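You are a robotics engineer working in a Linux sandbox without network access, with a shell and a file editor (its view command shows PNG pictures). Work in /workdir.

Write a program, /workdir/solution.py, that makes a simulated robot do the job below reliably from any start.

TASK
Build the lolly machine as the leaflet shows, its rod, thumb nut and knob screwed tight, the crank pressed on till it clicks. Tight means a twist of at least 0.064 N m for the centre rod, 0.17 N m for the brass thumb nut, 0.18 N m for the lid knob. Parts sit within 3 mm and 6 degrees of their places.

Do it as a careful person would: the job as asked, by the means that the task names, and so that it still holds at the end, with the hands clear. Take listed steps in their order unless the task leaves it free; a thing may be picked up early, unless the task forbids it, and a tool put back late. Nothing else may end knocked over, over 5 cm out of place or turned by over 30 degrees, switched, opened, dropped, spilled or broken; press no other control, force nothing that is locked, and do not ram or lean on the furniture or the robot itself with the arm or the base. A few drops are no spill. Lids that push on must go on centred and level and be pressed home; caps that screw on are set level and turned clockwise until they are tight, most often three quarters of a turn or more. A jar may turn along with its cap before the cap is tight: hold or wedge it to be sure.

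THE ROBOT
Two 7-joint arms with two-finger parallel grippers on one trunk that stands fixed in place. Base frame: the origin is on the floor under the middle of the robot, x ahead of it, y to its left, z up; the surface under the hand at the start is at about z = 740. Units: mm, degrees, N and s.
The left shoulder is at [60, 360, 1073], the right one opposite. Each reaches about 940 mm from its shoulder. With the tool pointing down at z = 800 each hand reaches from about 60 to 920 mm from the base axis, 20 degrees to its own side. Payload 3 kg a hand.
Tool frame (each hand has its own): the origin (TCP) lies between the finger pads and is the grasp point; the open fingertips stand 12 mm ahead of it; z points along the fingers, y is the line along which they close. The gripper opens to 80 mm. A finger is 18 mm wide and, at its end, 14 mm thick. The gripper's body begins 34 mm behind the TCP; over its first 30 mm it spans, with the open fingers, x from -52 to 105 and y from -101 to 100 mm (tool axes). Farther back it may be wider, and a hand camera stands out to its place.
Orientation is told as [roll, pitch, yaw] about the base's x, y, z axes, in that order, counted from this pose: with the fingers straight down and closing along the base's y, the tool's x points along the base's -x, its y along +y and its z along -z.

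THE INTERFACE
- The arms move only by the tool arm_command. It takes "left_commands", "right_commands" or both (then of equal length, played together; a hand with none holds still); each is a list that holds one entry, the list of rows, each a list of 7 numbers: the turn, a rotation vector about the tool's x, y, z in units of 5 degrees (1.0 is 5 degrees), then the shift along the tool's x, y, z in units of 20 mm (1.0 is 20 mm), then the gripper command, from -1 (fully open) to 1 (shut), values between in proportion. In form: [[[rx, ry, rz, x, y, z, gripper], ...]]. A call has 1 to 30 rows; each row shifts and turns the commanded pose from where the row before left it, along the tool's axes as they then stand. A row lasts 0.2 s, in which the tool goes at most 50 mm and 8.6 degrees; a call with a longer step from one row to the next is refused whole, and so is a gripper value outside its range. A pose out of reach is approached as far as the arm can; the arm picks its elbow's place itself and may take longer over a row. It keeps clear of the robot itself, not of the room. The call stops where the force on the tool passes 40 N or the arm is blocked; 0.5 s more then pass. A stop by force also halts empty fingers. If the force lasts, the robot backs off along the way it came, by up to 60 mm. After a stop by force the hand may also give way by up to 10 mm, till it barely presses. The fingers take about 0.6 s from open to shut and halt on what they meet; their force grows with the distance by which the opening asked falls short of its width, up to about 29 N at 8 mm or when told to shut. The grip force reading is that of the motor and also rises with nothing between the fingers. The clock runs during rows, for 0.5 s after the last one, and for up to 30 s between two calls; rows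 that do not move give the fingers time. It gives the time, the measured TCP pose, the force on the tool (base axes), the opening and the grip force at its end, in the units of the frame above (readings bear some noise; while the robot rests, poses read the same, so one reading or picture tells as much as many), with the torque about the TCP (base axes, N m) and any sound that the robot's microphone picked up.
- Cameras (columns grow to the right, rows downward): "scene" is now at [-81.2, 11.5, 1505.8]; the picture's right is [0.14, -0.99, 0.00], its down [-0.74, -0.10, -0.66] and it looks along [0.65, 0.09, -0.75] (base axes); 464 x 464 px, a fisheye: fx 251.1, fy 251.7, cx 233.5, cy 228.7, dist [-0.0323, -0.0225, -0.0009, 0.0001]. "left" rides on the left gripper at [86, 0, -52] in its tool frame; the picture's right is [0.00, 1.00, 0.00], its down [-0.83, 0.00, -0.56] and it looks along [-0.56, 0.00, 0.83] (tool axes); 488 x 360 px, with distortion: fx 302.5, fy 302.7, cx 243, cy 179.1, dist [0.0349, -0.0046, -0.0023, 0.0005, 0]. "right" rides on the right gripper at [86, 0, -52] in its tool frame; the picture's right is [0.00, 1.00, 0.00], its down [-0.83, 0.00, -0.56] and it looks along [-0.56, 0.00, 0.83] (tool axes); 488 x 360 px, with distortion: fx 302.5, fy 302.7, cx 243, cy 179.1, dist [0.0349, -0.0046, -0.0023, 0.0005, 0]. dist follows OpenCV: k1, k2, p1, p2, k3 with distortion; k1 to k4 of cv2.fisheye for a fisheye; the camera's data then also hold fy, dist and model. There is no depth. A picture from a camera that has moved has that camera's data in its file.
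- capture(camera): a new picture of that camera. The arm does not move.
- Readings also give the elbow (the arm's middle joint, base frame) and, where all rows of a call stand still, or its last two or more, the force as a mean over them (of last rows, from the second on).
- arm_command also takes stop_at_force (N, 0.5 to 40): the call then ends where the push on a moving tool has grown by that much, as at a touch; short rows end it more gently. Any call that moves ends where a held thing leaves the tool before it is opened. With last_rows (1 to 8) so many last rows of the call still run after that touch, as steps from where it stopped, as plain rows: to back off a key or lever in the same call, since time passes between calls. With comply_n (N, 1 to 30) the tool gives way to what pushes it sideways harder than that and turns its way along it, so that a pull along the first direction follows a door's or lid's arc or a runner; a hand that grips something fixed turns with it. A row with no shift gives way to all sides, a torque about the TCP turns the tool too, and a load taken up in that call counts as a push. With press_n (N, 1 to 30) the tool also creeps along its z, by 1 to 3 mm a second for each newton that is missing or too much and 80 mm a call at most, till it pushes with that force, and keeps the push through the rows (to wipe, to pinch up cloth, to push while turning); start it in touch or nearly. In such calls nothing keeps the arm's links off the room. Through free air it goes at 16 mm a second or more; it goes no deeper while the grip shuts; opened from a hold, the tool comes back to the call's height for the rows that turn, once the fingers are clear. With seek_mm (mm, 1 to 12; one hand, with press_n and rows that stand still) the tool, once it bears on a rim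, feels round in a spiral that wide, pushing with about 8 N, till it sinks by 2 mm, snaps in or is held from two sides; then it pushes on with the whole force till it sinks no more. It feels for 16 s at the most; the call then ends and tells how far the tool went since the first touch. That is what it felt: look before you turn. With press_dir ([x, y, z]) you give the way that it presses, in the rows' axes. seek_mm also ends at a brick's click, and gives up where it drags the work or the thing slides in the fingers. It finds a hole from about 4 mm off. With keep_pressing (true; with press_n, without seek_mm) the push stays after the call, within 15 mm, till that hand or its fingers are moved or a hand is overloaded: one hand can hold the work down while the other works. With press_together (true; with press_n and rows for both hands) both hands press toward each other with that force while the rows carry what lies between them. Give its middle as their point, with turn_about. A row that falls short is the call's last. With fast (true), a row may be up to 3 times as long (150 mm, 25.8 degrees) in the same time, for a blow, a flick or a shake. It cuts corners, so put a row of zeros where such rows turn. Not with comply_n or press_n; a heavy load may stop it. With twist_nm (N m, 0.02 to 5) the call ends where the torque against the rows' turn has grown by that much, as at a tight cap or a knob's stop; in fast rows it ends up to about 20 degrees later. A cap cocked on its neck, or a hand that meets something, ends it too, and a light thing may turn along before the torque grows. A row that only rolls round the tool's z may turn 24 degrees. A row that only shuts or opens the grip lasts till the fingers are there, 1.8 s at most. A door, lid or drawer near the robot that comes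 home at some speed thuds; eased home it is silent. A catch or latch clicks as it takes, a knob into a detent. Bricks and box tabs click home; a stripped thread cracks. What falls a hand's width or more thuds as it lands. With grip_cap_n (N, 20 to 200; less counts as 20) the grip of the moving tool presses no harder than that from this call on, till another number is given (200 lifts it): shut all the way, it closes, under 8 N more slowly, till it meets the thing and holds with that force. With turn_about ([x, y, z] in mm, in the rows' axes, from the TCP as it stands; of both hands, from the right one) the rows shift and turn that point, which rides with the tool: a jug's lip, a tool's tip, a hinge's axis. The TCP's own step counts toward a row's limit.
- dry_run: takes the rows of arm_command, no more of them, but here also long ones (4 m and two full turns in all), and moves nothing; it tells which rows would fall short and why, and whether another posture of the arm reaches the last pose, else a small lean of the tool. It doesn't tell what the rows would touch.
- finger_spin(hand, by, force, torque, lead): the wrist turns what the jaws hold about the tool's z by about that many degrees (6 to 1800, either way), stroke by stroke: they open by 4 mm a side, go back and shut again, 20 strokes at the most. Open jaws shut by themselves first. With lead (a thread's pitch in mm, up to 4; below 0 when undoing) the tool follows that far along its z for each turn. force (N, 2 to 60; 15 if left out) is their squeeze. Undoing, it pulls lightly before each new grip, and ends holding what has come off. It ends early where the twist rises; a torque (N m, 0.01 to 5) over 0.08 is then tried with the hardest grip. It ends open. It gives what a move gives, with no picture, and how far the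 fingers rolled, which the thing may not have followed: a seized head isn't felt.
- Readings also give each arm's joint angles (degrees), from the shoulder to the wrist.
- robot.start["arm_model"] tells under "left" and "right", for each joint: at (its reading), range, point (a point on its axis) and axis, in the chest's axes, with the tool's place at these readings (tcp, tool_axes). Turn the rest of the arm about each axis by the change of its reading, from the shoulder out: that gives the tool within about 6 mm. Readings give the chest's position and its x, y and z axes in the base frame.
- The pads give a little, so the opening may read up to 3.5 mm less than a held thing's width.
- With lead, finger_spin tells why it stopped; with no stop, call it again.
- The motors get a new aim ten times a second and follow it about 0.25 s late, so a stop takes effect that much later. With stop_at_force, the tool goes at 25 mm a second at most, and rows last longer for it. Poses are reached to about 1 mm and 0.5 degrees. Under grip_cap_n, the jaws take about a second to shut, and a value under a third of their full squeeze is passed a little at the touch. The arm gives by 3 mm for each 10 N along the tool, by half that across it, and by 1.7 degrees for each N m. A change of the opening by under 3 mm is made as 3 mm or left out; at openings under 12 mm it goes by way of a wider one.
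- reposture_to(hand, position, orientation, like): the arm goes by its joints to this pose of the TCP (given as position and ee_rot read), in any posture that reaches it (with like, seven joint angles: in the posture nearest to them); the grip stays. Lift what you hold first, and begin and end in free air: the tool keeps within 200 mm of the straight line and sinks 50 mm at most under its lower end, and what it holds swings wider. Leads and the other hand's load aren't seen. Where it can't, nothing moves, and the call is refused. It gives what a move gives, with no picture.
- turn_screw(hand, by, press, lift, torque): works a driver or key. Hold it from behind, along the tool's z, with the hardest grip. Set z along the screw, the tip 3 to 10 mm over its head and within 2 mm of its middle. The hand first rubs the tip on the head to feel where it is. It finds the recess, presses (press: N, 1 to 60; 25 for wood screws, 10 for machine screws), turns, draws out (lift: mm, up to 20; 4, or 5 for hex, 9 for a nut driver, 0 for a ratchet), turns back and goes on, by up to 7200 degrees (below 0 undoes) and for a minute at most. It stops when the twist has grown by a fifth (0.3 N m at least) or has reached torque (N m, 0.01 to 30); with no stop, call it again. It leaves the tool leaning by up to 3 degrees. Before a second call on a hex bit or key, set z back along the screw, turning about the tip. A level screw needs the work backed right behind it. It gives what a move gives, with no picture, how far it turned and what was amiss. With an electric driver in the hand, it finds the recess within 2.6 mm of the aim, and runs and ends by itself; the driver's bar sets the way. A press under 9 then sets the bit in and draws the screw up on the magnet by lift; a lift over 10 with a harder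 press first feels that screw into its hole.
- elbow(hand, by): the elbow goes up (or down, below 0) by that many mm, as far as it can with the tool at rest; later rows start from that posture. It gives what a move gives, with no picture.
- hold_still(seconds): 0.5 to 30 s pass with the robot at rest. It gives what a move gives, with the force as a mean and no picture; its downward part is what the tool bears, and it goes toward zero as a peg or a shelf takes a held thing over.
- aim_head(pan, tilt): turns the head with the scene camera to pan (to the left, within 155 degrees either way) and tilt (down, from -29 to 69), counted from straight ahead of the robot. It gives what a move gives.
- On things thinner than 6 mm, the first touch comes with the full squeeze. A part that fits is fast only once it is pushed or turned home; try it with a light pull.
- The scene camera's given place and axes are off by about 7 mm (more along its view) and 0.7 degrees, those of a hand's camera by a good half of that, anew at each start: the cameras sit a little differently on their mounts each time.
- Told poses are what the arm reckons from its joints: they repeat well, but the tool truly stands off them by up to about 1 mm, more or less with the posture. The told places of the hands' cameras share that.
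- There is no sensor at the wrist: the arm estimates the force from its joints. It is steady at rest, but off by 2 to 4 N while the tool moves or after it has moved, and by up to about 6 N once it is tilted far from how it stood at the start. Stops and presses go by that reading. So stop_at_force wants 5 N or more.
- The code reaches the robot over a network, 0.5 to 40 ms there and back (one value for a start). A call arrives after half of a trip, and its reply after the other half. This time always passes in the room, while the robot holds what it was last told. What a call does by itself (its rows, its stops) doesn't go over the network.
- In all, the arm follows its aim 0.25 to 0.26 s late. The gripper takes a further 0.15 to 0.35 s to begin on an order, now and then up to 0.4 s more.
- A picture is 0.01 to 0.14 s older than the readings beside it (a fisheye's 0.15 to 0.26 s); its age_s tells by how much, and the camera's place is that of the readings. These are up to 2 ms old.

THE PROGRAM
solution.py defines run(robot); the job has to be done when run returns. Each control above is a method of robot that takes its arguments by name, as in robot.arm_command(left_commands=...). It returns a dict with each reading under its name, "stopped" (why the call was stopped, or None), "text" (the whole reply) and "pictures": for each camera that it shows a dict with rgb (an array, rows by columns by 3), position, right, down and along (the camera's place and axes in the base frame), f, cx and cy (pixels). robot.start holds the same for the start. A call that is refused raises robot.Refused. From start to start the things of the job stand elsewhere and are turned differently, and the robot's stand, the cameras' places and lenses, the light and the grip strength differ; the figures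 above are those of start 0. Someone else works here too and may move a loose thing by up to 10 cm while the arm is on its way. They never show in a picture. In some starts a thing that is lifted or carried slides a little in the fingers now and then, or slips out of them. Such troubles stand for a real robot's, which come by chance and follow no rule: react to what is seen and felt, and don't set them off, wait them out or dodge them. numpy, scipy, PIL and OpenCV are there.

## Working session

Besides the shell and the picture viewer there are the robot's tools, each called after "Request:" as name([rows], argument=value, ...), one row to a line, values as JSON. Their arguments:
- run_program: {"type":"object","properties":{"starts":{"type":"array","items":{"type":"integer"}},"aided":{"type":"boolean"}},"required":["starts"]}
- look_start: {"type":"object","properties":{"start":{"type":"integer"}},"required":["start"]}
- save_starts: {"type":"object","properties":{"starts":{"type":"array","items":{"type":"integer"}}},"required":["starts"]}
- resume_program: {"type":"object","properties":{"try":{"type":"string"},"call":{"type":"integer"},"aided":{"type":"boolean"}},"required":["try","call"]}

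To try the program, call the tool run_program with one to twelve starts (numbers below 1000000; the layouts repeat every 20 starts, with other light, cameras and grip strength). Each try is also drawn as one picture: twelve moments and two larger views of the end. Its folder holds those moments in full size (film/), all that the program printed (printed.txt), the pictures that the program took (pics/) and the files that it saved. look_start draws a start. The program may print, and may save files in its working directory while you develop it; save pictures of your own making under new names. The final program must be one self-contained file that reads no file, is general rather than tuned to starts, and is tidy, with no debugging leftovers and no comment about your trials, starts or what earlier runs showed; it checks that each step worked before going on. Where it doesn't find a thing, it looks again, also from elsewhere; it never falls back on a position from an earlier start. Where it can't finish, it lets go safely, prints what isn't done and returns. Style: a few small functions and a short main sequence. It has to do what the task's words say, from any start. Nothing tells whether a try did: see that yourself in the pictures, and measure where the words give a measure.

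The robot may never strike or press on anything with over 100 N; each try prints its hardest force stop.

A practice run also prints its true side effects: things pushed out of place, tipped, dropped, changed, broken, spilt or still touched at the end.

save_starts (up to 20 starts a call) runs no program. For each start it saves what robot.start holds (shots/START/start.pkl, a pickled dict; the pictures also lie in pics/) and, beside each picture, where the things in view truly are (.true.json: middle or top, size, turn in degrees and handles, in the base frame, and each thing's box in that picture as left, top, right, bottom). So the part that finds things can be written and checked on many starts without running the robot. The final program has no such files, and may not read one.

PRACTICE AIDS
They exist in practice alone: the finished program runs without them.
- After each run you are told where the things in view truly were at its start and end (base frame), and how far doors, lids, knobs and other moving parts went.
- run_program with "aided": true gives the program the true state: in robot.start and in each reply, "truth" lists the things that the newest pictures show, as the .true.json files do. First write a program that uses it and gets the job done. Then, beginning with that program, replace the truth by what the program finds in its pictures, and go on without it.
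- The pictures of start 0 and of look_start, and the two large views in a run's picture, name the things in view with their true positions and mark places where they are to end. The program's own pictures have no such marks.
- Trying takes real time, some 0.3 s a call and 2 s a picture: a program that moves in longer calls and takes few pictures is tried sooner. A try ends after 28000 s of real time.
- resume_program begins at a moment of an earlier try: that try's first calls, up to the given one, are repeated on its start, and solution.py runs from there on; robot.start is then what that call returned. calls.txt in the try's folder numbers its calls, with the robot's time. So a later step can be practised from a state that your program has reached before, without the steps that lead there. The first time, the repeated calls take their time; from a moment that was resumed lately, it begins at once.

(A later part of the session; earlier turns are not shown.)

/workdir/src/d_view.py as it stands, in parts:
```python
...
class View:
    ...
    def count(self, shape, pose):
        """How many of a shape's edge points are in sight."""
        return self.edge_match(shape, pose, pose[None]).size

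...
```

Request:
run_program(starts=[152,153,155,156,157,158,159,160,163,164,165,166], aided=true)

```text
start 152: the program ran to its end; ended at 2105 s after 1169 calls; force stops 0; side effects: none; picture: runs/046_start152/film.png
truly, at the start (base frame, mm): lolly machine body middle [583.0, 88.0, 798.0], turned -96.0 degrees; catch dish middle [573.0, 252.0, 749.0], turned 5.0 degrees; chute plate middle [436.0, 75.0, 752.0], turned -126.0 degrees; coin mechanism middle [373.0, 276.0, 771.0], turned -90.0 degrees; feed bowl middle [655.0, 264.0, 757.0], turned -23.0 degrees; portion rotor middle [658.0, -47.0, 750.0], turned 62.0 degrees; rotor guard middle [618.0, 397.0, 749.0], turned -72.0 degrees; globe seat middle [597.0, -344.0, 748.0], turned -151.0 degrees; clear globe middle [499.0, -153.0, 790.0], turned 166.0 degrees; globe top plate middle [812.0, -188.0, 749.0], turned -63.0 degrees; domed lid middle [785.0, -33.0, 756.0], turned 110.0 degrees; crank handle middle [658.0, 187.0, 748.0], turned -3.0 degrees; centre rod middle [380.0, 191.0, 838.0], turned -90.0 degrees; lid knob middle [478.0, -19.0, 751.0], turned 59.0 degrees; timber parts holder middle [381.0, 286.0, 757.0], turned -90.0 degrees
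truly, at the end (base frame, mm): lolly machine body middle [595.0, 97.0, 798.0], turned -150.0 degrees; catch dish middle [566.0, 149.0, 757.0], turned 28.0 degrees; chute plate middle [579.0, 127.0, 780.0], turned -150.0 degrees; coin mechanism middle [578.0, 128.0, 817.0], turned -150.0 degrees; feed bowl middle [609.0, 73.0, 861.0], turned 140.0 degrees; portion rotor middle [608.0, 74.0, 859.0], turned -118.0 degrees; rotor guard middle [608.0, 74.0, 877.0], turned 79.0 degrees; globe seat middle [609.0, 73.0, 881.0], turned 57.0 degrees; clear globe middle [609.0, 74.0, 932.0], turned -165.0 degrees; domed lid middle [609.0, 74.0, 996.0], turned 115.0 degrees; crank handle middle [570.0, 141.0, 811.0], turned -150.0 degrees; centre rod middle [609.0, 74.0, 937.0], turned 77.0 degrees; lid knob middle [609.0, 74.0, 1023.0], turned -101.0 degrees

start 153: the program ran to its end; ended at 2735 s after 1232 calls; force stops 0; side effects: none; picture: runs/046_start153/film.png
truly, at the start (base frame, mm): lolly machine body middle [547.0, 132.0, 798.0], turned -2.0 degrees; catch dish middle [423.0, -106.0, 749.0], turned 97.0 degrees; chute plate middle [386.0, 418.0, 752.0], turned 96.0 degrees; coin mechanism middle [402.0, 232.0, 771.0], turned -80.0 degrees; feed bowl middle [557.0, 410.0, 757.0], turned 148.0 degrees; portion rotor middle [691.0, 154.0, 750.0], turned -88.0 degrees; rotor guard middle [663.0, 434.0, 749.0], turned 179.0 degrees; globe seat middle [382.0, 36.0, 748.0], turned -148.0 degrees; clear globe middle [670.0, -297.0, 790.0], turned -75.0 degrees; globe top plate middle [571.0, -127.0, 749.0], turned -151.0 degrees; domed lid middle [712.0, 4.0, 756.0], turned -106.0 degrees; crank handle middle [655.0, 291.0, 748.0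], turned -13.0 degrees; centre rod middle [425.0, 150.0, 838.0], turned -80.0 degrees; brass thumb nut middle [576.0, -47.0, 747.0], turned 74.0 degrees; lid knob middle [675.0, -107.0, 751.0], turned 176.0 degrees; timber parts holder middle [409.0, 243.0, 757.0], turned -80.0 degrees
truly, at the end (base frame, mm): lolly machine body middle [561.0, 111.0, 798.0], turned -179.0 degrees; catch dish middle [559.0, 170.0, 757.0], turned 124.0 degrees; chute plate middle [560.0, 146.0, 780.0], turned -179.0 degrees; coin mechanism middle [561.0, 147.0, 817.0], turned -179.0 degrees; portion rotor middle [691.0, 154.0, 750.0], turned -88.0 degrees; globe seat middle [382.0, 36.0, 748.0], turned -148.0 degrees; clear globe middle [670.0, -297.0, 790.0], turned -75.0 degrees; globe top plate middle [571.0, -127.0, 749.0], turned -151.0 degrees; domed lid middle [712.0, 4.0, 756.0], turned -106.0 degrees; crank handle middle [560.0, 162.0, 811.0], turned -179.0 degrees; centre rod middle [495.0, 120.0, 832.0], turned -173.0 degrees; brass thumb nut middle [576.0, -47.0, 747.0], turned 74.0 degrees; lid knob middle [675.0, -107.0, 751.0], turned 176.0 degrees; lolly machine leaflet middle [968.0, 343.0, 873.0], turned -86.0 degrees

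start 155: the program crashed; ended at 1434 s after 854 calls; force stops 0; side effects: none; picture: runs/046_start155/film.png
truly, at the start (base frame, mm): lolly machine body middle [511.0, -135.0, 798.0], turned -86.0 degrees; catch dish middle [674.0, -48.0, 749.0], turned 155.0 degrees; chute plate middle [614.0, 80.0, 752.0], turned 12.0 degrees; coin mechanism middle [420.0, 197.0, 771.0], turned -104.0 degrees; feed bowl middle [705.0, 187.0, 757.0], turned 54.0 degrees; portion rotor middle [754.0, -158.0, 750.0], turned 61.0 degrees; rotor guard middle [553.0, 187.0, 749.0], turned -123.0 degrees; globe seat middle [384.0, 20.0, 748.0], turned -30.0 degrees; clear globe middle [498.0, -477.0, 790.0], turned 99.0 degrees; globe top plate middle [327.0, -444.0, 749.0], turned 149.0 degrees; domed lid middle [544.0, -349.0, 756.0], turned -30.0 degrees; crank handle middle [585.0, 19.0, 748.0], turned 50.0 degrees; centre rod middle [407.0, 113.0, 838.0], turned -104.0 degrees; lid knob middle [543.0, -255.0, 751.0], turned 34.0 degrees; timber parts holder middle [431.0, 205.0, 757.0], turned -104.0 degrees
truly, at the end (base frame, mm): lolly machine body middle [568.0, -88.0, 798.0], turned -34.0 degrees; catch dish middle [535.0, -137.0, 757.0], turned -28.0 degrees; chute plate middle [549.0, -117.0, 780.0], turned -33.0 degrees; coin mechanism middle [549.0, -118.0, 817.0], turned -34.0 degrees; feed bowl middle [705.0, 187.0, 757.0], turned 54.0 degrees; portion rotor middle [754.0, -158.0, 750.0], turned 61.0 degrees; rotor guard middle [553.0, 187.0, 749.0], turned -123.0 degrees; globe seat middle [369.0, 27.0, 748.0], turned -30.0 degrees; clear globe middle [498.0, -477.0, 790.0], turned 99.0 degrees; globe top plate middle [327.0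, -444.0, 749.0], turned 149.0 degrees; domed lid middle [544.0, -349.0, 756.0], turned -30.0 degrees; crank handle middle [459.0, -100.0, 748.0], turned 55.0 degrees; centre rod middle [407.0, 113.0, 838.0], turned -104.0 degrees; brass thumb nut middle [352.0, -169.0, 747.0], turned -49.0 degrees; lid knob middle [543.0, -255.0, 751.0], turned 34.0 degrees; timber parts holder middle [430.0, 205.0, 757.0], turned -104.0 degrees
Traceback (most recent call last):
  File "solution.py", line 1912, in run
    tell(bench,name)
    ~~~~^^^^^^^^^^^^
  File "solution.py", line 1855, in tell
    if t: say('TRUTH',n,carry(inv(bench.places['body']),t['centre']),'yaw',wrap(t['yaw']-yaw_of(bench.places['body'])),'tilt',t['tilt'],np.array(t['foot_top_z'])-740,'@',t['call'])
                                  ~~~~~~~~~~~~^^^^^^^^
KeyError: 'body'

start 156: the program ran to its end; ended at 3449 s after 1988 calls; force stops 0; side effects: lolly lid on the floor; picture: runs/046_start156/film.png
truly, at the start (base frame, mm): lolly machine body middle [636.0, -106.0, 798.0], turned 93.0 degrees; catch dish middle [565.0, 58.0, 749.0], turned 53.0 degrees; chute plate middle [626.0, 202.0, 752.0], turned 162.0 degrees; coin mechanism middle [407.0, 157.0, 771.0], turned -77.0 degrees; feed bowl middle [508.0, 394.0, 757.0], turned 85.0 degrees; portion rotor middle [286.0, -28.0, 750.0], turned -33.0 degrees; rotor guard middle [608.0, 332.0, 749.0], turned 95.0 degrees; globe seat middle [383.0, -222.0, 748.0], turned -23.0 degrees; clear globe middle [742.0, -308.0, 790.0], turned -105.0 degrees; globe top plate middle [427.0, -350.0, 749.0], turned -139.0 degrees; domed lid middle [548.0, -250.0, 756.0], turned 158.0 degrees; crank handle middle [419.0, 433.0, 748.0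], turned 128.0 degrees; centre rod middle [435.0, 76.0, 838.0], turned -77.0 degrees; brass thumb nut middle [483.0, -148.0, 747.0], turned 10.0 degrees; lid knob middle [453.0, -80.0, 751.0], turned -151.0 degrees; lolly machine leaflet middle [843.0, 173.0, 873.0], turned -92.0 degrees
truly, at the end (base frame, mm): lolly machine body middle [583.0, -91.0, 798.0], turned -120.0 degrees; globe top plate middle [427.0, -350.0, 749.0], turned -139.0 degrees; lid knob middle [651.0, 143.0, 751.0], turned 3.0 degrees

start 157: the program ran to its end; ended at 2848 s after 1537 calls; force stops 0; side effects: none; picture: runs/046_start157/film.png
truly, at the start (base frame, mm): lolly machine body middle [668.0, 20.0, 798.0], turned -161.0 degrees; catch dish middle [404.0, 51.0, 749.0], turned -12.0 degrees; chute plate middle [569.0, 368.0, 752.0], turned -74.0 degrees; coin mechanism middle [452.0, 303.0, 771.0], turned -93.0 degrees; feed bowl middle [581.0, 459.0, 757.0], turned 92.0 degrees; portion rotor middle [539.0, 212.0, 750.0], turned 95.0 degrees; rotor guard middle [740.0, 202.0, 749.0], turned 87.0 degrees; globe seat middle [796.0, -163.0, 748.0], turned 165.0 degrees; clear globe middle [660.0, -364.0, 790.0], turned -95.0 degrees; globe top plate middle [354.0, -170.0, 749.0], turned 33.0 degrees; domed lid middle [457.0, -227.0, 756.0], turned 24.0 degrees; crank handle middle [411.0, 519.0, 748.0], turned 119.0 degrees; centre rod middle [455.0, 218.0, 838.0], turned -93.0 degrees; timber parts holder middle [461.0, 313.0, 757.0], turned -93.0 degrees
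truly, at the end (base frame, mm): lid knob middle [826.0, 222.0, 753.0], turned 37.0 degrees

start 158: the program ran to its end; ended at 1800 s after 999 calls; force stops 0; side effects: none; picture: runs/046_start158/film.png
truly, at the start (base frame, mm): lolly machine body middle [589.0, 87.0, 798.0], turned -90.0 degrees; catch dish middle [696.0, 479.0, 749.0], turned -59.0 degrees; chute plate middle [425.0, 155.0, 752.0], turned 14.0 degrees; coin mechanism middle [424.0, 360.0, 771.0], turned -91.0 degrees; feed bowl middle [552.0, 456.0, 757.0], turned 73.0 degrees; portion rotor middle [654.0, 203.0, 750.0], turned -149.0 degrees; rotor guard middle [687.0, 338.0, 749.0], turned -64.0 degrees; globe seat middle [572.0, -47.0, 748.0], turned 118.0 degrees; clear globe middle [709.0, -289.0, 790.0], turned 32.0 degrees; globe top plate middle [427.0, -244.0, 749.0], turned -66.0 degrees; domed lid middle [416.0, -91.0, 756.0], turned -83.0 degrees; crank handle middle [578.0, 253.0, 748.0], turned -145.0 degrees; centre rod middle [431.0, 274.0, 838.0], turned -91.0 degrees; timber parts holder middle [433.0, 369.0, 757.0], turned -91.0 degrees
truly, at the end (base frame, mm): lolly machine body middle [592.0, 88.0, 798.0], turned -91.0 degrees; feed bowl middle [618.0, 88.0, 861.0], turned -6.0 degrees; portion rotor middle [619.0, 88.0, 859.0], turned -16.0 degrees; rotor guard middle [619.0, 87.0, 877.0], turned 55.0 degrees; globe seat middle [619.0, 88.0, 881.0], turned -19.0 degrees; clear globe middle [618.0, 88.0, 932.0], turned 78.0 degrees; domed lid middle [619.0, 88.0, 996.0], turned 101.0 degrees; centre rod middle [619.0, 87.0, 937.0], turned -119.0 degrees; lid knob middle [619.0, 87.0, 1023.0], turned -130.0 degrees; timber parts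 holder middle [433.0, 369.0, 757.0], turned -91.0 degrees

start 159: the program ran to its end; ended at 2865 s after 1779 calls; force stops 0; side effects: lolly rotor on the floor; picture: runs/046_start159/film.png
truly, at the start (base frame, mm): lolly machine body middle [688.0, -52.0, 798.0], turned 85.0 degrees; catch dish middle [559.0, 367.0, 749.0], turned -28.0 degrees; chute plate middle [683.0, 225.0, 752.0], turned 66.0 degrees; coin mechanism middle [376.0, 200.0, 771.0], turned -64.0 degrees; feed bowl middle [375.0, 25.0, 757.0], turned -69.0 degrees; portion rotor middle [611.0, 100.0, 750.0], turned -32.0 degrees; rotor guard middle [507.0, 465.0, 749.0], turned -60.0 degrees; globe seat middle [483.0, -405.0, 748.0], turned -76.0 degrees; clear globe middle [584.0, -291.0, 790.0], turned -169.0 degrees; globe top plate middle [503.0, -72.0, 749.0], turned 76.0 degrees; domed lid middle [710.0, -387.0, 756.0], turned 130.0 degrees; crank handle middle [475.0, 45.0, 748.0], turned -103.0 degrees; centre rod middle [420.0, 126.0, 838.0], turned -64.0 degrees; brass thumb nut middle [824.0, -149.0, 747.0], turned 114.0 degrees; lid knob middle [444.0, -235.0, 751.0], turned 124.0 degrees; lolly machine leaflet middle [864.0, 330.0, 873.0], turned -93.0 degrees
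truly, at the end (base frame, mm): lolly machine body middle [626.0, -3.0, 798.0], turned -74.0 degrees; rotor guard middle [591.0, 430.0, 749.0], turned -59.0 degrees; globe seat middle [599.0, 250.0, 748.0], turned 54.0 degrees; domed lid middle [710.0, -387.0, 756.0], turned 130.0 degrees

start 160: the program ran to its end; ended at 2938 s after 1888 calls; force stops 1, the hardest at 48 N; side effects: lolly nut on the floor; picture: runs/046_start160/film.png
truly, at the start (base frame, mm): lolly machine body middle [476.0, 20.0, 798.0], turned -58.0 degrees; catch dish middle [497.0, 468.0, 749.0], turned -68.0 degrees; chute plate middle [622.0, 211.0, 752.0], turned 173.0 degrees; coin mechanism middle [475.0, 291.0, 771.0], turned -92.0 degrees; feed bowl middle [622.0, 395.0, 757.0], turned -34.0 degrees; portion rotor middle [748.0, -17.0, 750.0], turned 176.0 degrees; rotor guard middle [701.0, 242.0, 749.0], turned 65.0 degrees; globe seat middle [387.0, -187.0, 748.0], turned 73.0 degrees; clear globe middle [507.0, -395.0, 790.0], turned 104.0 degrees; globe top plate middle [617.0, -169.0, 749.0], turned -135.0 degrees; domed lid middle [372.0, -322.0, 756.0], turned 22.0 degrees; crank handle middle [641.0, -6.0, 748.0], turned 41.0 degrees; centre rod middle [480.0, 205.0, 838.0], turned -92.0 degrees; brass thumb nut middle [664.0, -86.0, 747.0], turned 147.0 degrees; timber parts holder middle [483.0, 300.0, 757.0], turned -92.0 degrees; lolly machine leaflet middle [900.0, 306.0, 873.0], turned -88.0 degrees
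truly, at the end (base frame, mm): lolly machine body middle [691.0, 114.0, 798.0], turned -19.0 degrees; catch dish middle [671.0, 58.0, 757.0], turned 77.0 degrees; chute plate middle [679.0, 82.0, 780.0], turned -19.0 degrees; coin mechanism middle [679.0, 80.0, 817.0], turned -19.0 degrees; crank handle middle [674.0, 66.0, 811.0], turned -19.0 degrees; lid knob middle [629.0, -19.0, 751.0], turned 100.0 degrees

start 163: the program ran to its end; ended at 3891 s after 2002 calls; force stops 0; side effects: none; picture: runs/046_start163/film.png
truly, at the start (base frame, mm): lolly machine body middle [754.0, -83.0, 798.0], turned 53.0 degrees; catch dish middle [326.0, 78.0, 749.0], turned -36.0 degrees; chute plate middle [490.0, 416.0, 752.0], turned -93.0 degrees; coin mechanism middle [368.0, 252.0, 771.0], turned -88.0 degrees; feed bowl middle [585.0, 419.0, 757.0], turned 179.0 degrees; portion rotor middle [524.0, 301.0, 750.0], turned 138.0 degrees; rotor guard middle [524.0, 149.0, 749.0], turned -86.0 degrees; globe seat middle [599.0, -164.0, 748.0], turned -81.0 degrees; clear globe middle [534.0, -349.0, 790.0], turned -178.0 degrees; globe top plate middle [693.0, -323.0, 749.0], turned -88.0 degrees; domed lid middle [391.0, -96.0, 756.0], turned -2.0 degrees; crank handle middle [589.0, 136.0, 748.0], turned -105.0 degrees; centre rod middle [380.0, 168.0, 838.0], turned -88.0 degrees; lid knob middle [601.0, 74.0, 751.0], turned -29.0 degrees; lolly machine leaflet middle [785.0, 345.0, 873.0], turned -97.0 degrees; timber parts holder middle [376.0, 263.0, 757.0], turned -88.0 degrees
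truly, at the end (base frame, mm): clear globe middle [534.0, -349.0, 790.0], turned -178.0 degrees; globe top plate middle [693.0, -323.0, 749.0], turned -88.0 degrees; lid knob middle [757.0, 28.0, 753.0], turned -123.0 degrees

start 164: the program ran to its end; ended at 2367 s after 1335 calls; force stops 0; side effects: none; picture: runs/046_start164/film.png
truly, at the start (base frame, mm): lolly machine body middle [701.0, -252.0, 798.0], turned -101.0 degrees; catch dish middle [706.0, -11.0, 749.0], turned 85.0 degrees; chute plate middle [578.0, 168.0, 752.0], turned -159.0 degrees; coin mechanism middle [461.0, 114.0, 771.0], turned -90.0 degrees; feed bowl middle [689.0, 105.0, 757.0], turned 52.0 degrees; portion rotor middle [695.0, -96.0, 750.0], turned -165.0 degrees; rotor guard middle [814.0, 123.0, 749.0], turned 86.0 degrees; globe seat middle [446.0, -280.0, 748.0], turned -50.0 degrees; clear globe middle [584.0, -509.0, 790.0], turned -80.0 degrees; globe top plate middle [498.0, -143.0, 749.0], turned 154.0 degrees; domed lid middle [818.0, -403.0, 756.0], turned -84.0 degrees; crank handle middle [575.0, -70.0, 748.0], turned 54.0 degrees; centre rod middle [469.0, 29.0, 838.0], turned -90.0 degrees; brass thumb nut middle [483.0, -509.0, 747.0], turned -171.0 degrees; lid knob middle [591.0, -344.0, 751.0], turned 6.0 degrees; timber parts holder middle [469.0, 124.0, 757.0], turned -90.0 degrees
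truly, at the end (base frame, mm): lolly machine body middle [632.0, -200.0, 798.0], turned -164.0 degrees; catch dish middle [616.0, -143.0, 757.0], turned 61.0 degrees; chute plate middle [624.0, -167.0, 780.0], turned -164.0 degrees; coin mechanism middle [622.0, -165.0, 817.0], turned -164.0 degrees; feed bowl middle [639.0, -226.0, 861.0], turned -177.0 degrees; portion rotor middle [640.0, -226.0, 859.0], turned -56.0 degrees; rotor guard middle [640.0, -226.0, 877.0], turned -109.0 degrees; globe seat middle [640.0, -226.0, 881.0], turned -51.0 degrees; clear globe middle [639.0, -227.0, 932.0], turned -19.0 degrees; globe top plate middle [640.0, -227.0, 984.0], turned -101.0 degrees; domed lid middle [640.0, -226.0, 996.0], turned -39.0 degrees; crank handle middle [618.0, -151.0, 811.0], turned -164.0 degrees; centre rod middle [640.0, -226.0, 937.0], turned -122.0 degrees; lid knob middle [640.0, -226.0, 1023.0], turned 63.0 degrees

start 165: the program ran to its end; ended at 1399 s after 808 calls; force stops 0; side effects: none; picture: runs/046_start165/film.png
truly, at the start (base frame, mm): lolly machine body middle [599.0, -26.0, 798.0], turned -43.0 degrees; catch dish middle [549.0, -174.0, 749.0], turned -84.0 degrees; chute plate middle [443.0, 9.0, 752.0], turned 88.0 degrees; coin mechanism middle [418.0, 185.0, 771.0], turned -97.0 degrees; feed bowl middle [587.0, 370.0, 757.0], turned 168.0 degrees; portion rotor middle [742.0, 255.0, 750.0], turned -21.0 degrees; rotor guard middle [555.0, 207.0, 749.0], turned -109.0 degrees; globe seat middle [415.0, -95.0, 748.0], turned -53.0 degrees; clear globe middle [554.0, -363.0, 790.0], turned 8.0 degrees; globe top plate middle [465.0, -213.0, 749.0], turned 136.0 degrees; domed lid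 middle [763.0, -192.0, 756.0], turned -47.0 degrees; crank handle middle [639.0, 129.0, 748.0], turned -147.0 degrees; centre rod middle [416.0, 99.0, 838.0], turned -97.0 degrees; brass thumb nut middle [622.0, -207.0, 747.0], turned -12.0 degrees; lid knob middle [676.0, -229.0, 751.0], turned 36.0 degrees; timber parts holder middle [428.0, 194.0, 757.0], turned -97.0 degrees
truly, at the end (base frame, mm): lolly machine body middle [636.0, -46.0, 798.0], turned -45.0 degrees; feed bowl middle [656.0, -27.0, 861.0], turned -54.0 degrees; portion rotor middle [656.0, -27.0, 859.0], turned -37.0 degrees; rotor guard middle [655.0, -27.0, 877.0], turned 70.0 degrees; globe seat middle [655.0, -27.0, 881.0], turned -37.0 degrees; clear globe middle [656.0, -28.0, 932.0], turned 143.0 degrees; globe top plate middle [656.0, -28.0, 984.0], turned -30.0 degrees; domed lid middle [656.0, -28.0, 996.0], turned -49.0 degrees; crank handle middle [601.0, -82.0, 811.0], turned -45.0 degrees; centre rod middle [656.0, -27.0, 937.0], turned 60.0 degrees; brass thumb nut middle [656.0, -27.0, 1000.0], turned -172.0 degrees; lid knob middle [656.0, -27.0, 1023.0], turned -158.0 degrees

start 166: the program ran to its end; ended at 3385 s after 1909 calls; force stops 0; side effects: none; picture: runs/046_start166/film.png
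truly, at the start (base frame, mm): lolly machine body middle [661.0, -79.0, 798.0], turned -99.0 degrees; catch dish middle [389.0, -102.0, 749.0], turned 44.0 degrees; chute plate middle [322.0, -3.0, 752.0], turned 23.0 degrees; coin mechanism middle [357.0, 221.0, 771.0], turned -86.0 degrees; feed bowl middle [483.0, 158.0, 757.0], turned -63.0 degrees; portion rotor middle [602.0, 157.0, 750.0], turned -152.0 degrees; rotor guard middle [472.0, -18.0, 749.0], turned 29.0 degrees; globe seat middle [500.0, -124.0, 748.0], turned -180.0 degrees; clear globe middle [538.0, -422.0, 790.0], turned 121.0 degrees; globe top plate middle [508.0, -235.0, 749.0], turned -171.0 degrees; domed lid middle [613.0, -223.0, 756.0], turned -2.0 degrees; crank handle middle [377.0, 56.0, 748.0], turned -180.0 degrees; centre rod middle [371.0, 136.0, 838.0], turned -86.0 degrees; brass thumb nut middle [398.0, 4.0, 747.0], turned -85.0 degrees; lid knob middle [306.0, -293.0, 751.0], turned 174.0 degrees; timber parts holder middle [365.0, 231.0, 757.0], turned -86.0 degrees
truly, at the end (base frame, mm): lolly machine body middle [610.0, -67.0, 798.0], turned -150.0 degrees; catch dish middle [580.0, -15.0, 757.0], turned -151.0 degrees; coin mechanism middle [592.0, -35.0, 817.0], turned -150.0 degrees; feed bowl middle [623.0, -89.0, 861.0], turned -87.0 degrees; portion rotor middle [623.0, -90.0, 859.0], turned -27.0 degrees; rotor guard middle [624.0, -89.0, 877.0], turned 48.0 degrees; globe seat middle [622.0, -89.0, 881.0], turned 130.0 degrees; clear globe middle [623.0, -89.0, 932.0], turned -117.0 degrees; domed lid middle [623.0, -90.0, 996.0], turned 103.0 degrees; crank handle middle [585.0, -23.0, 811.0], turned -150.0 degrees; centre rod middle [623.0, -90.0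, 937.0], turned 76.0 degrees; lid knob middle [623.0, -90.0, 1023.0], turned -140.0 degrees
```

```bash
cd /workdir; cat > sm <<'E'
#!/usr/bin/env python3
# sm run: per part summary of drops, troubles and results
import glob,re,sys,collections
tot=collections.Counter()
for f in sorted(glob.glob('/workdir/runs/%s*/log.txt'%sys.argv[1])):
    out=[];ev=[];c0=0;drop=None
    for l in open(f):
        m=re.match(r'\[(\d+) (\d+)s\] (.*)',l)
        if not m: continue
        s=m.group(3)
        if s.startswith('DROP'): drop=m.group(1)
        elif s.startswith('TROUBLE') and 'slipped' not in s: ev.append(re.sub(r'TROUBLE (the )?| *\[.*','',s)[:38])
        elif 'passed its limit' in s: ev.append('40N')
        elif s.startswith('not ready'): ev.append('move')
        elif s.startswith('RESULT'):
            ok='RESULT ok' in s; n=s.split()[2]
            if drop: tot[ok]+=1
            e=', '.join(k+('*%d'%v if v>1 else '') for k,v in collections.Counter(ev).items())
            if not ok or len(ev)>ev.count('move') or len(ev)>2: out.append('\n   %s %s [%s-%s] %s'%('ok' if ok else 'FAIL',n,drop or 'nodrop %s'%c0,m.group(1),e))
            elif drop: out.insert(0,n)
            ev=[];drop=None;c0=m.group(1)
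    print(f.split('/')[-2],*out)
print(tot)
E
chmod +x sm; ./sm 046
```

```text
046_start152 lid dish 
   ok chute [224-455] move*4, something is in the way of the chute
046_start153 coin 
   ok crank [677-759] left hand was held up: out of reach*3 
   FAIL rod [782-1175] move*6, rod is not where it was*3, rod lies so that no hand can take it*2, left hand was held up: out of reach, body is nowhere to be seen 
   FAIL rotor [nodrop 1177-1186] left hand finds no clear way, body is nowhere to be seen*7 
   FAIL seat [nodrop 1188-1197] left hand finds no clear way, body is nowhere to be seen*7 
   FAIL globe [nodrop 1197-1207] left hand finds no clear way, body is nowhere to be seen*7 
   FAIL nut [nodrop 1209-1218] left hand finds no clear way, body is nowhere to be seen*7 
   FAIL knob [nodrop 1220-1229] left hand finds no clear way, body is nowhere to be seen*7
046_start155 
   ok coin [166-528] move*4 
   FAIL crank [551-852] 
046_start156 seat bowl chute dish 
   FAIL coin [282-1012] move*14, coin does not stay upright, knob is not where it was*6 
   FAIL globe [1208-1332] move*7, globe lies so that no hand can take it*7 
   FAIL lid [1355-1909] lid is nowhere to be seen*7 
   ok knob [1960-1984] knob is not where it was
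046_start157 rotor crank chute dish 
   ok coin [326-722] move*5, something lies under the coin, coin is not where it was 
   FAIL knob [1347-1531] move*7, knob lies so that no hand can take it*6, something is in the way of the knob
046_start158 lid plate seat 
   ok globe [nodrop 616-686] globe is not where it was
046_start159 seat coin 
   FAIL rod [482-1074] move*8, rod did not stay where it was put, left hand finds no clear way*5, something is in the way of the rod 
   FAIL rotor [1097-1569] rotor is nowhere to be seen*7 
   ok guard [1618-1639] guard is not where it was
046_start160 knob lid seat bowl 
   ok coin [190-475] move*3, 40N, right hand was held up: stopped in row 
   ok rod [603-950] rod is not where it was*2, move*4, something is in the way of the rod 
   FAIL nut [1298-1791] nut is nowhere to be seen*7
046_start163 
   ok chute [143-340] move*3 
   FAIL crank [441-931] crank is not where it was*7, move*6 
   FAIL rod [955-1644] move*5, rod is not where it was*5, rod is nowhere to be seen*2 
   FAIL knob [1717-1997] move*4, something is in the way of the knob*2, knob lies so that no hand can take it
046_start164 guard bowl coin chute dish 
   ok rod [604-824] move*2, rod lies so that no hand can take it
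046_start165 
   ok bowl [368-468] bowl is not where it was
046_start166 lid chute 
   ok coin [257-609] move*5 
   ok rod [738-1344] move*8, rod is not where it was, rod lies so that no hand can take it*3 
   ok bowl [nodrop 1344-1434] bowl is not where it was 
   ok rotor [nodrop 1434-1504] rotor is not where it was 
   ok guard [nodrop 1504-1572] guard is not where it was 
   ok seat [nodrop 1572-1641] seat is not where it was
Counter({True: 40, False: 12})
```

```bash
cd /workdir && ls && ls src && wc -l src/*
```

```text
__pycache__
ba0.py
build.sh
dbgs.py
dev
dimfit.py
ed.py
ev
final.py
geo.py
groups.py
layouts.py
lg
lint.py
lr
meas.py
mk.py
off.py
old
p2
pics
runs
scene.py
shots
show.py
sm
solution.py
src
start0
sv.py
tmp
tools.py
a_head.py
b_shape.py
c_parts.py
d_view.py
e_arm.py
f_hand.py
g_bench.py
h_locate.py
i_find.py
j_plan.py
k_handle.py
l_build.py
z_main.py
   95 src/a_head.py
  120 src/b_shape.py
  113 src/c_parts.py
  177 src/d_view.py
   82 src/e_arm.py
  119 src/f_hand.py
  155 src/g_bench.py
  167 src/h_locate.py
  142 src/i_find.py
  242 src/j_plan.py
  105 src/k_handle.py
  298 src/l_build.py
   23 src/z_main.py
 1838 total
```

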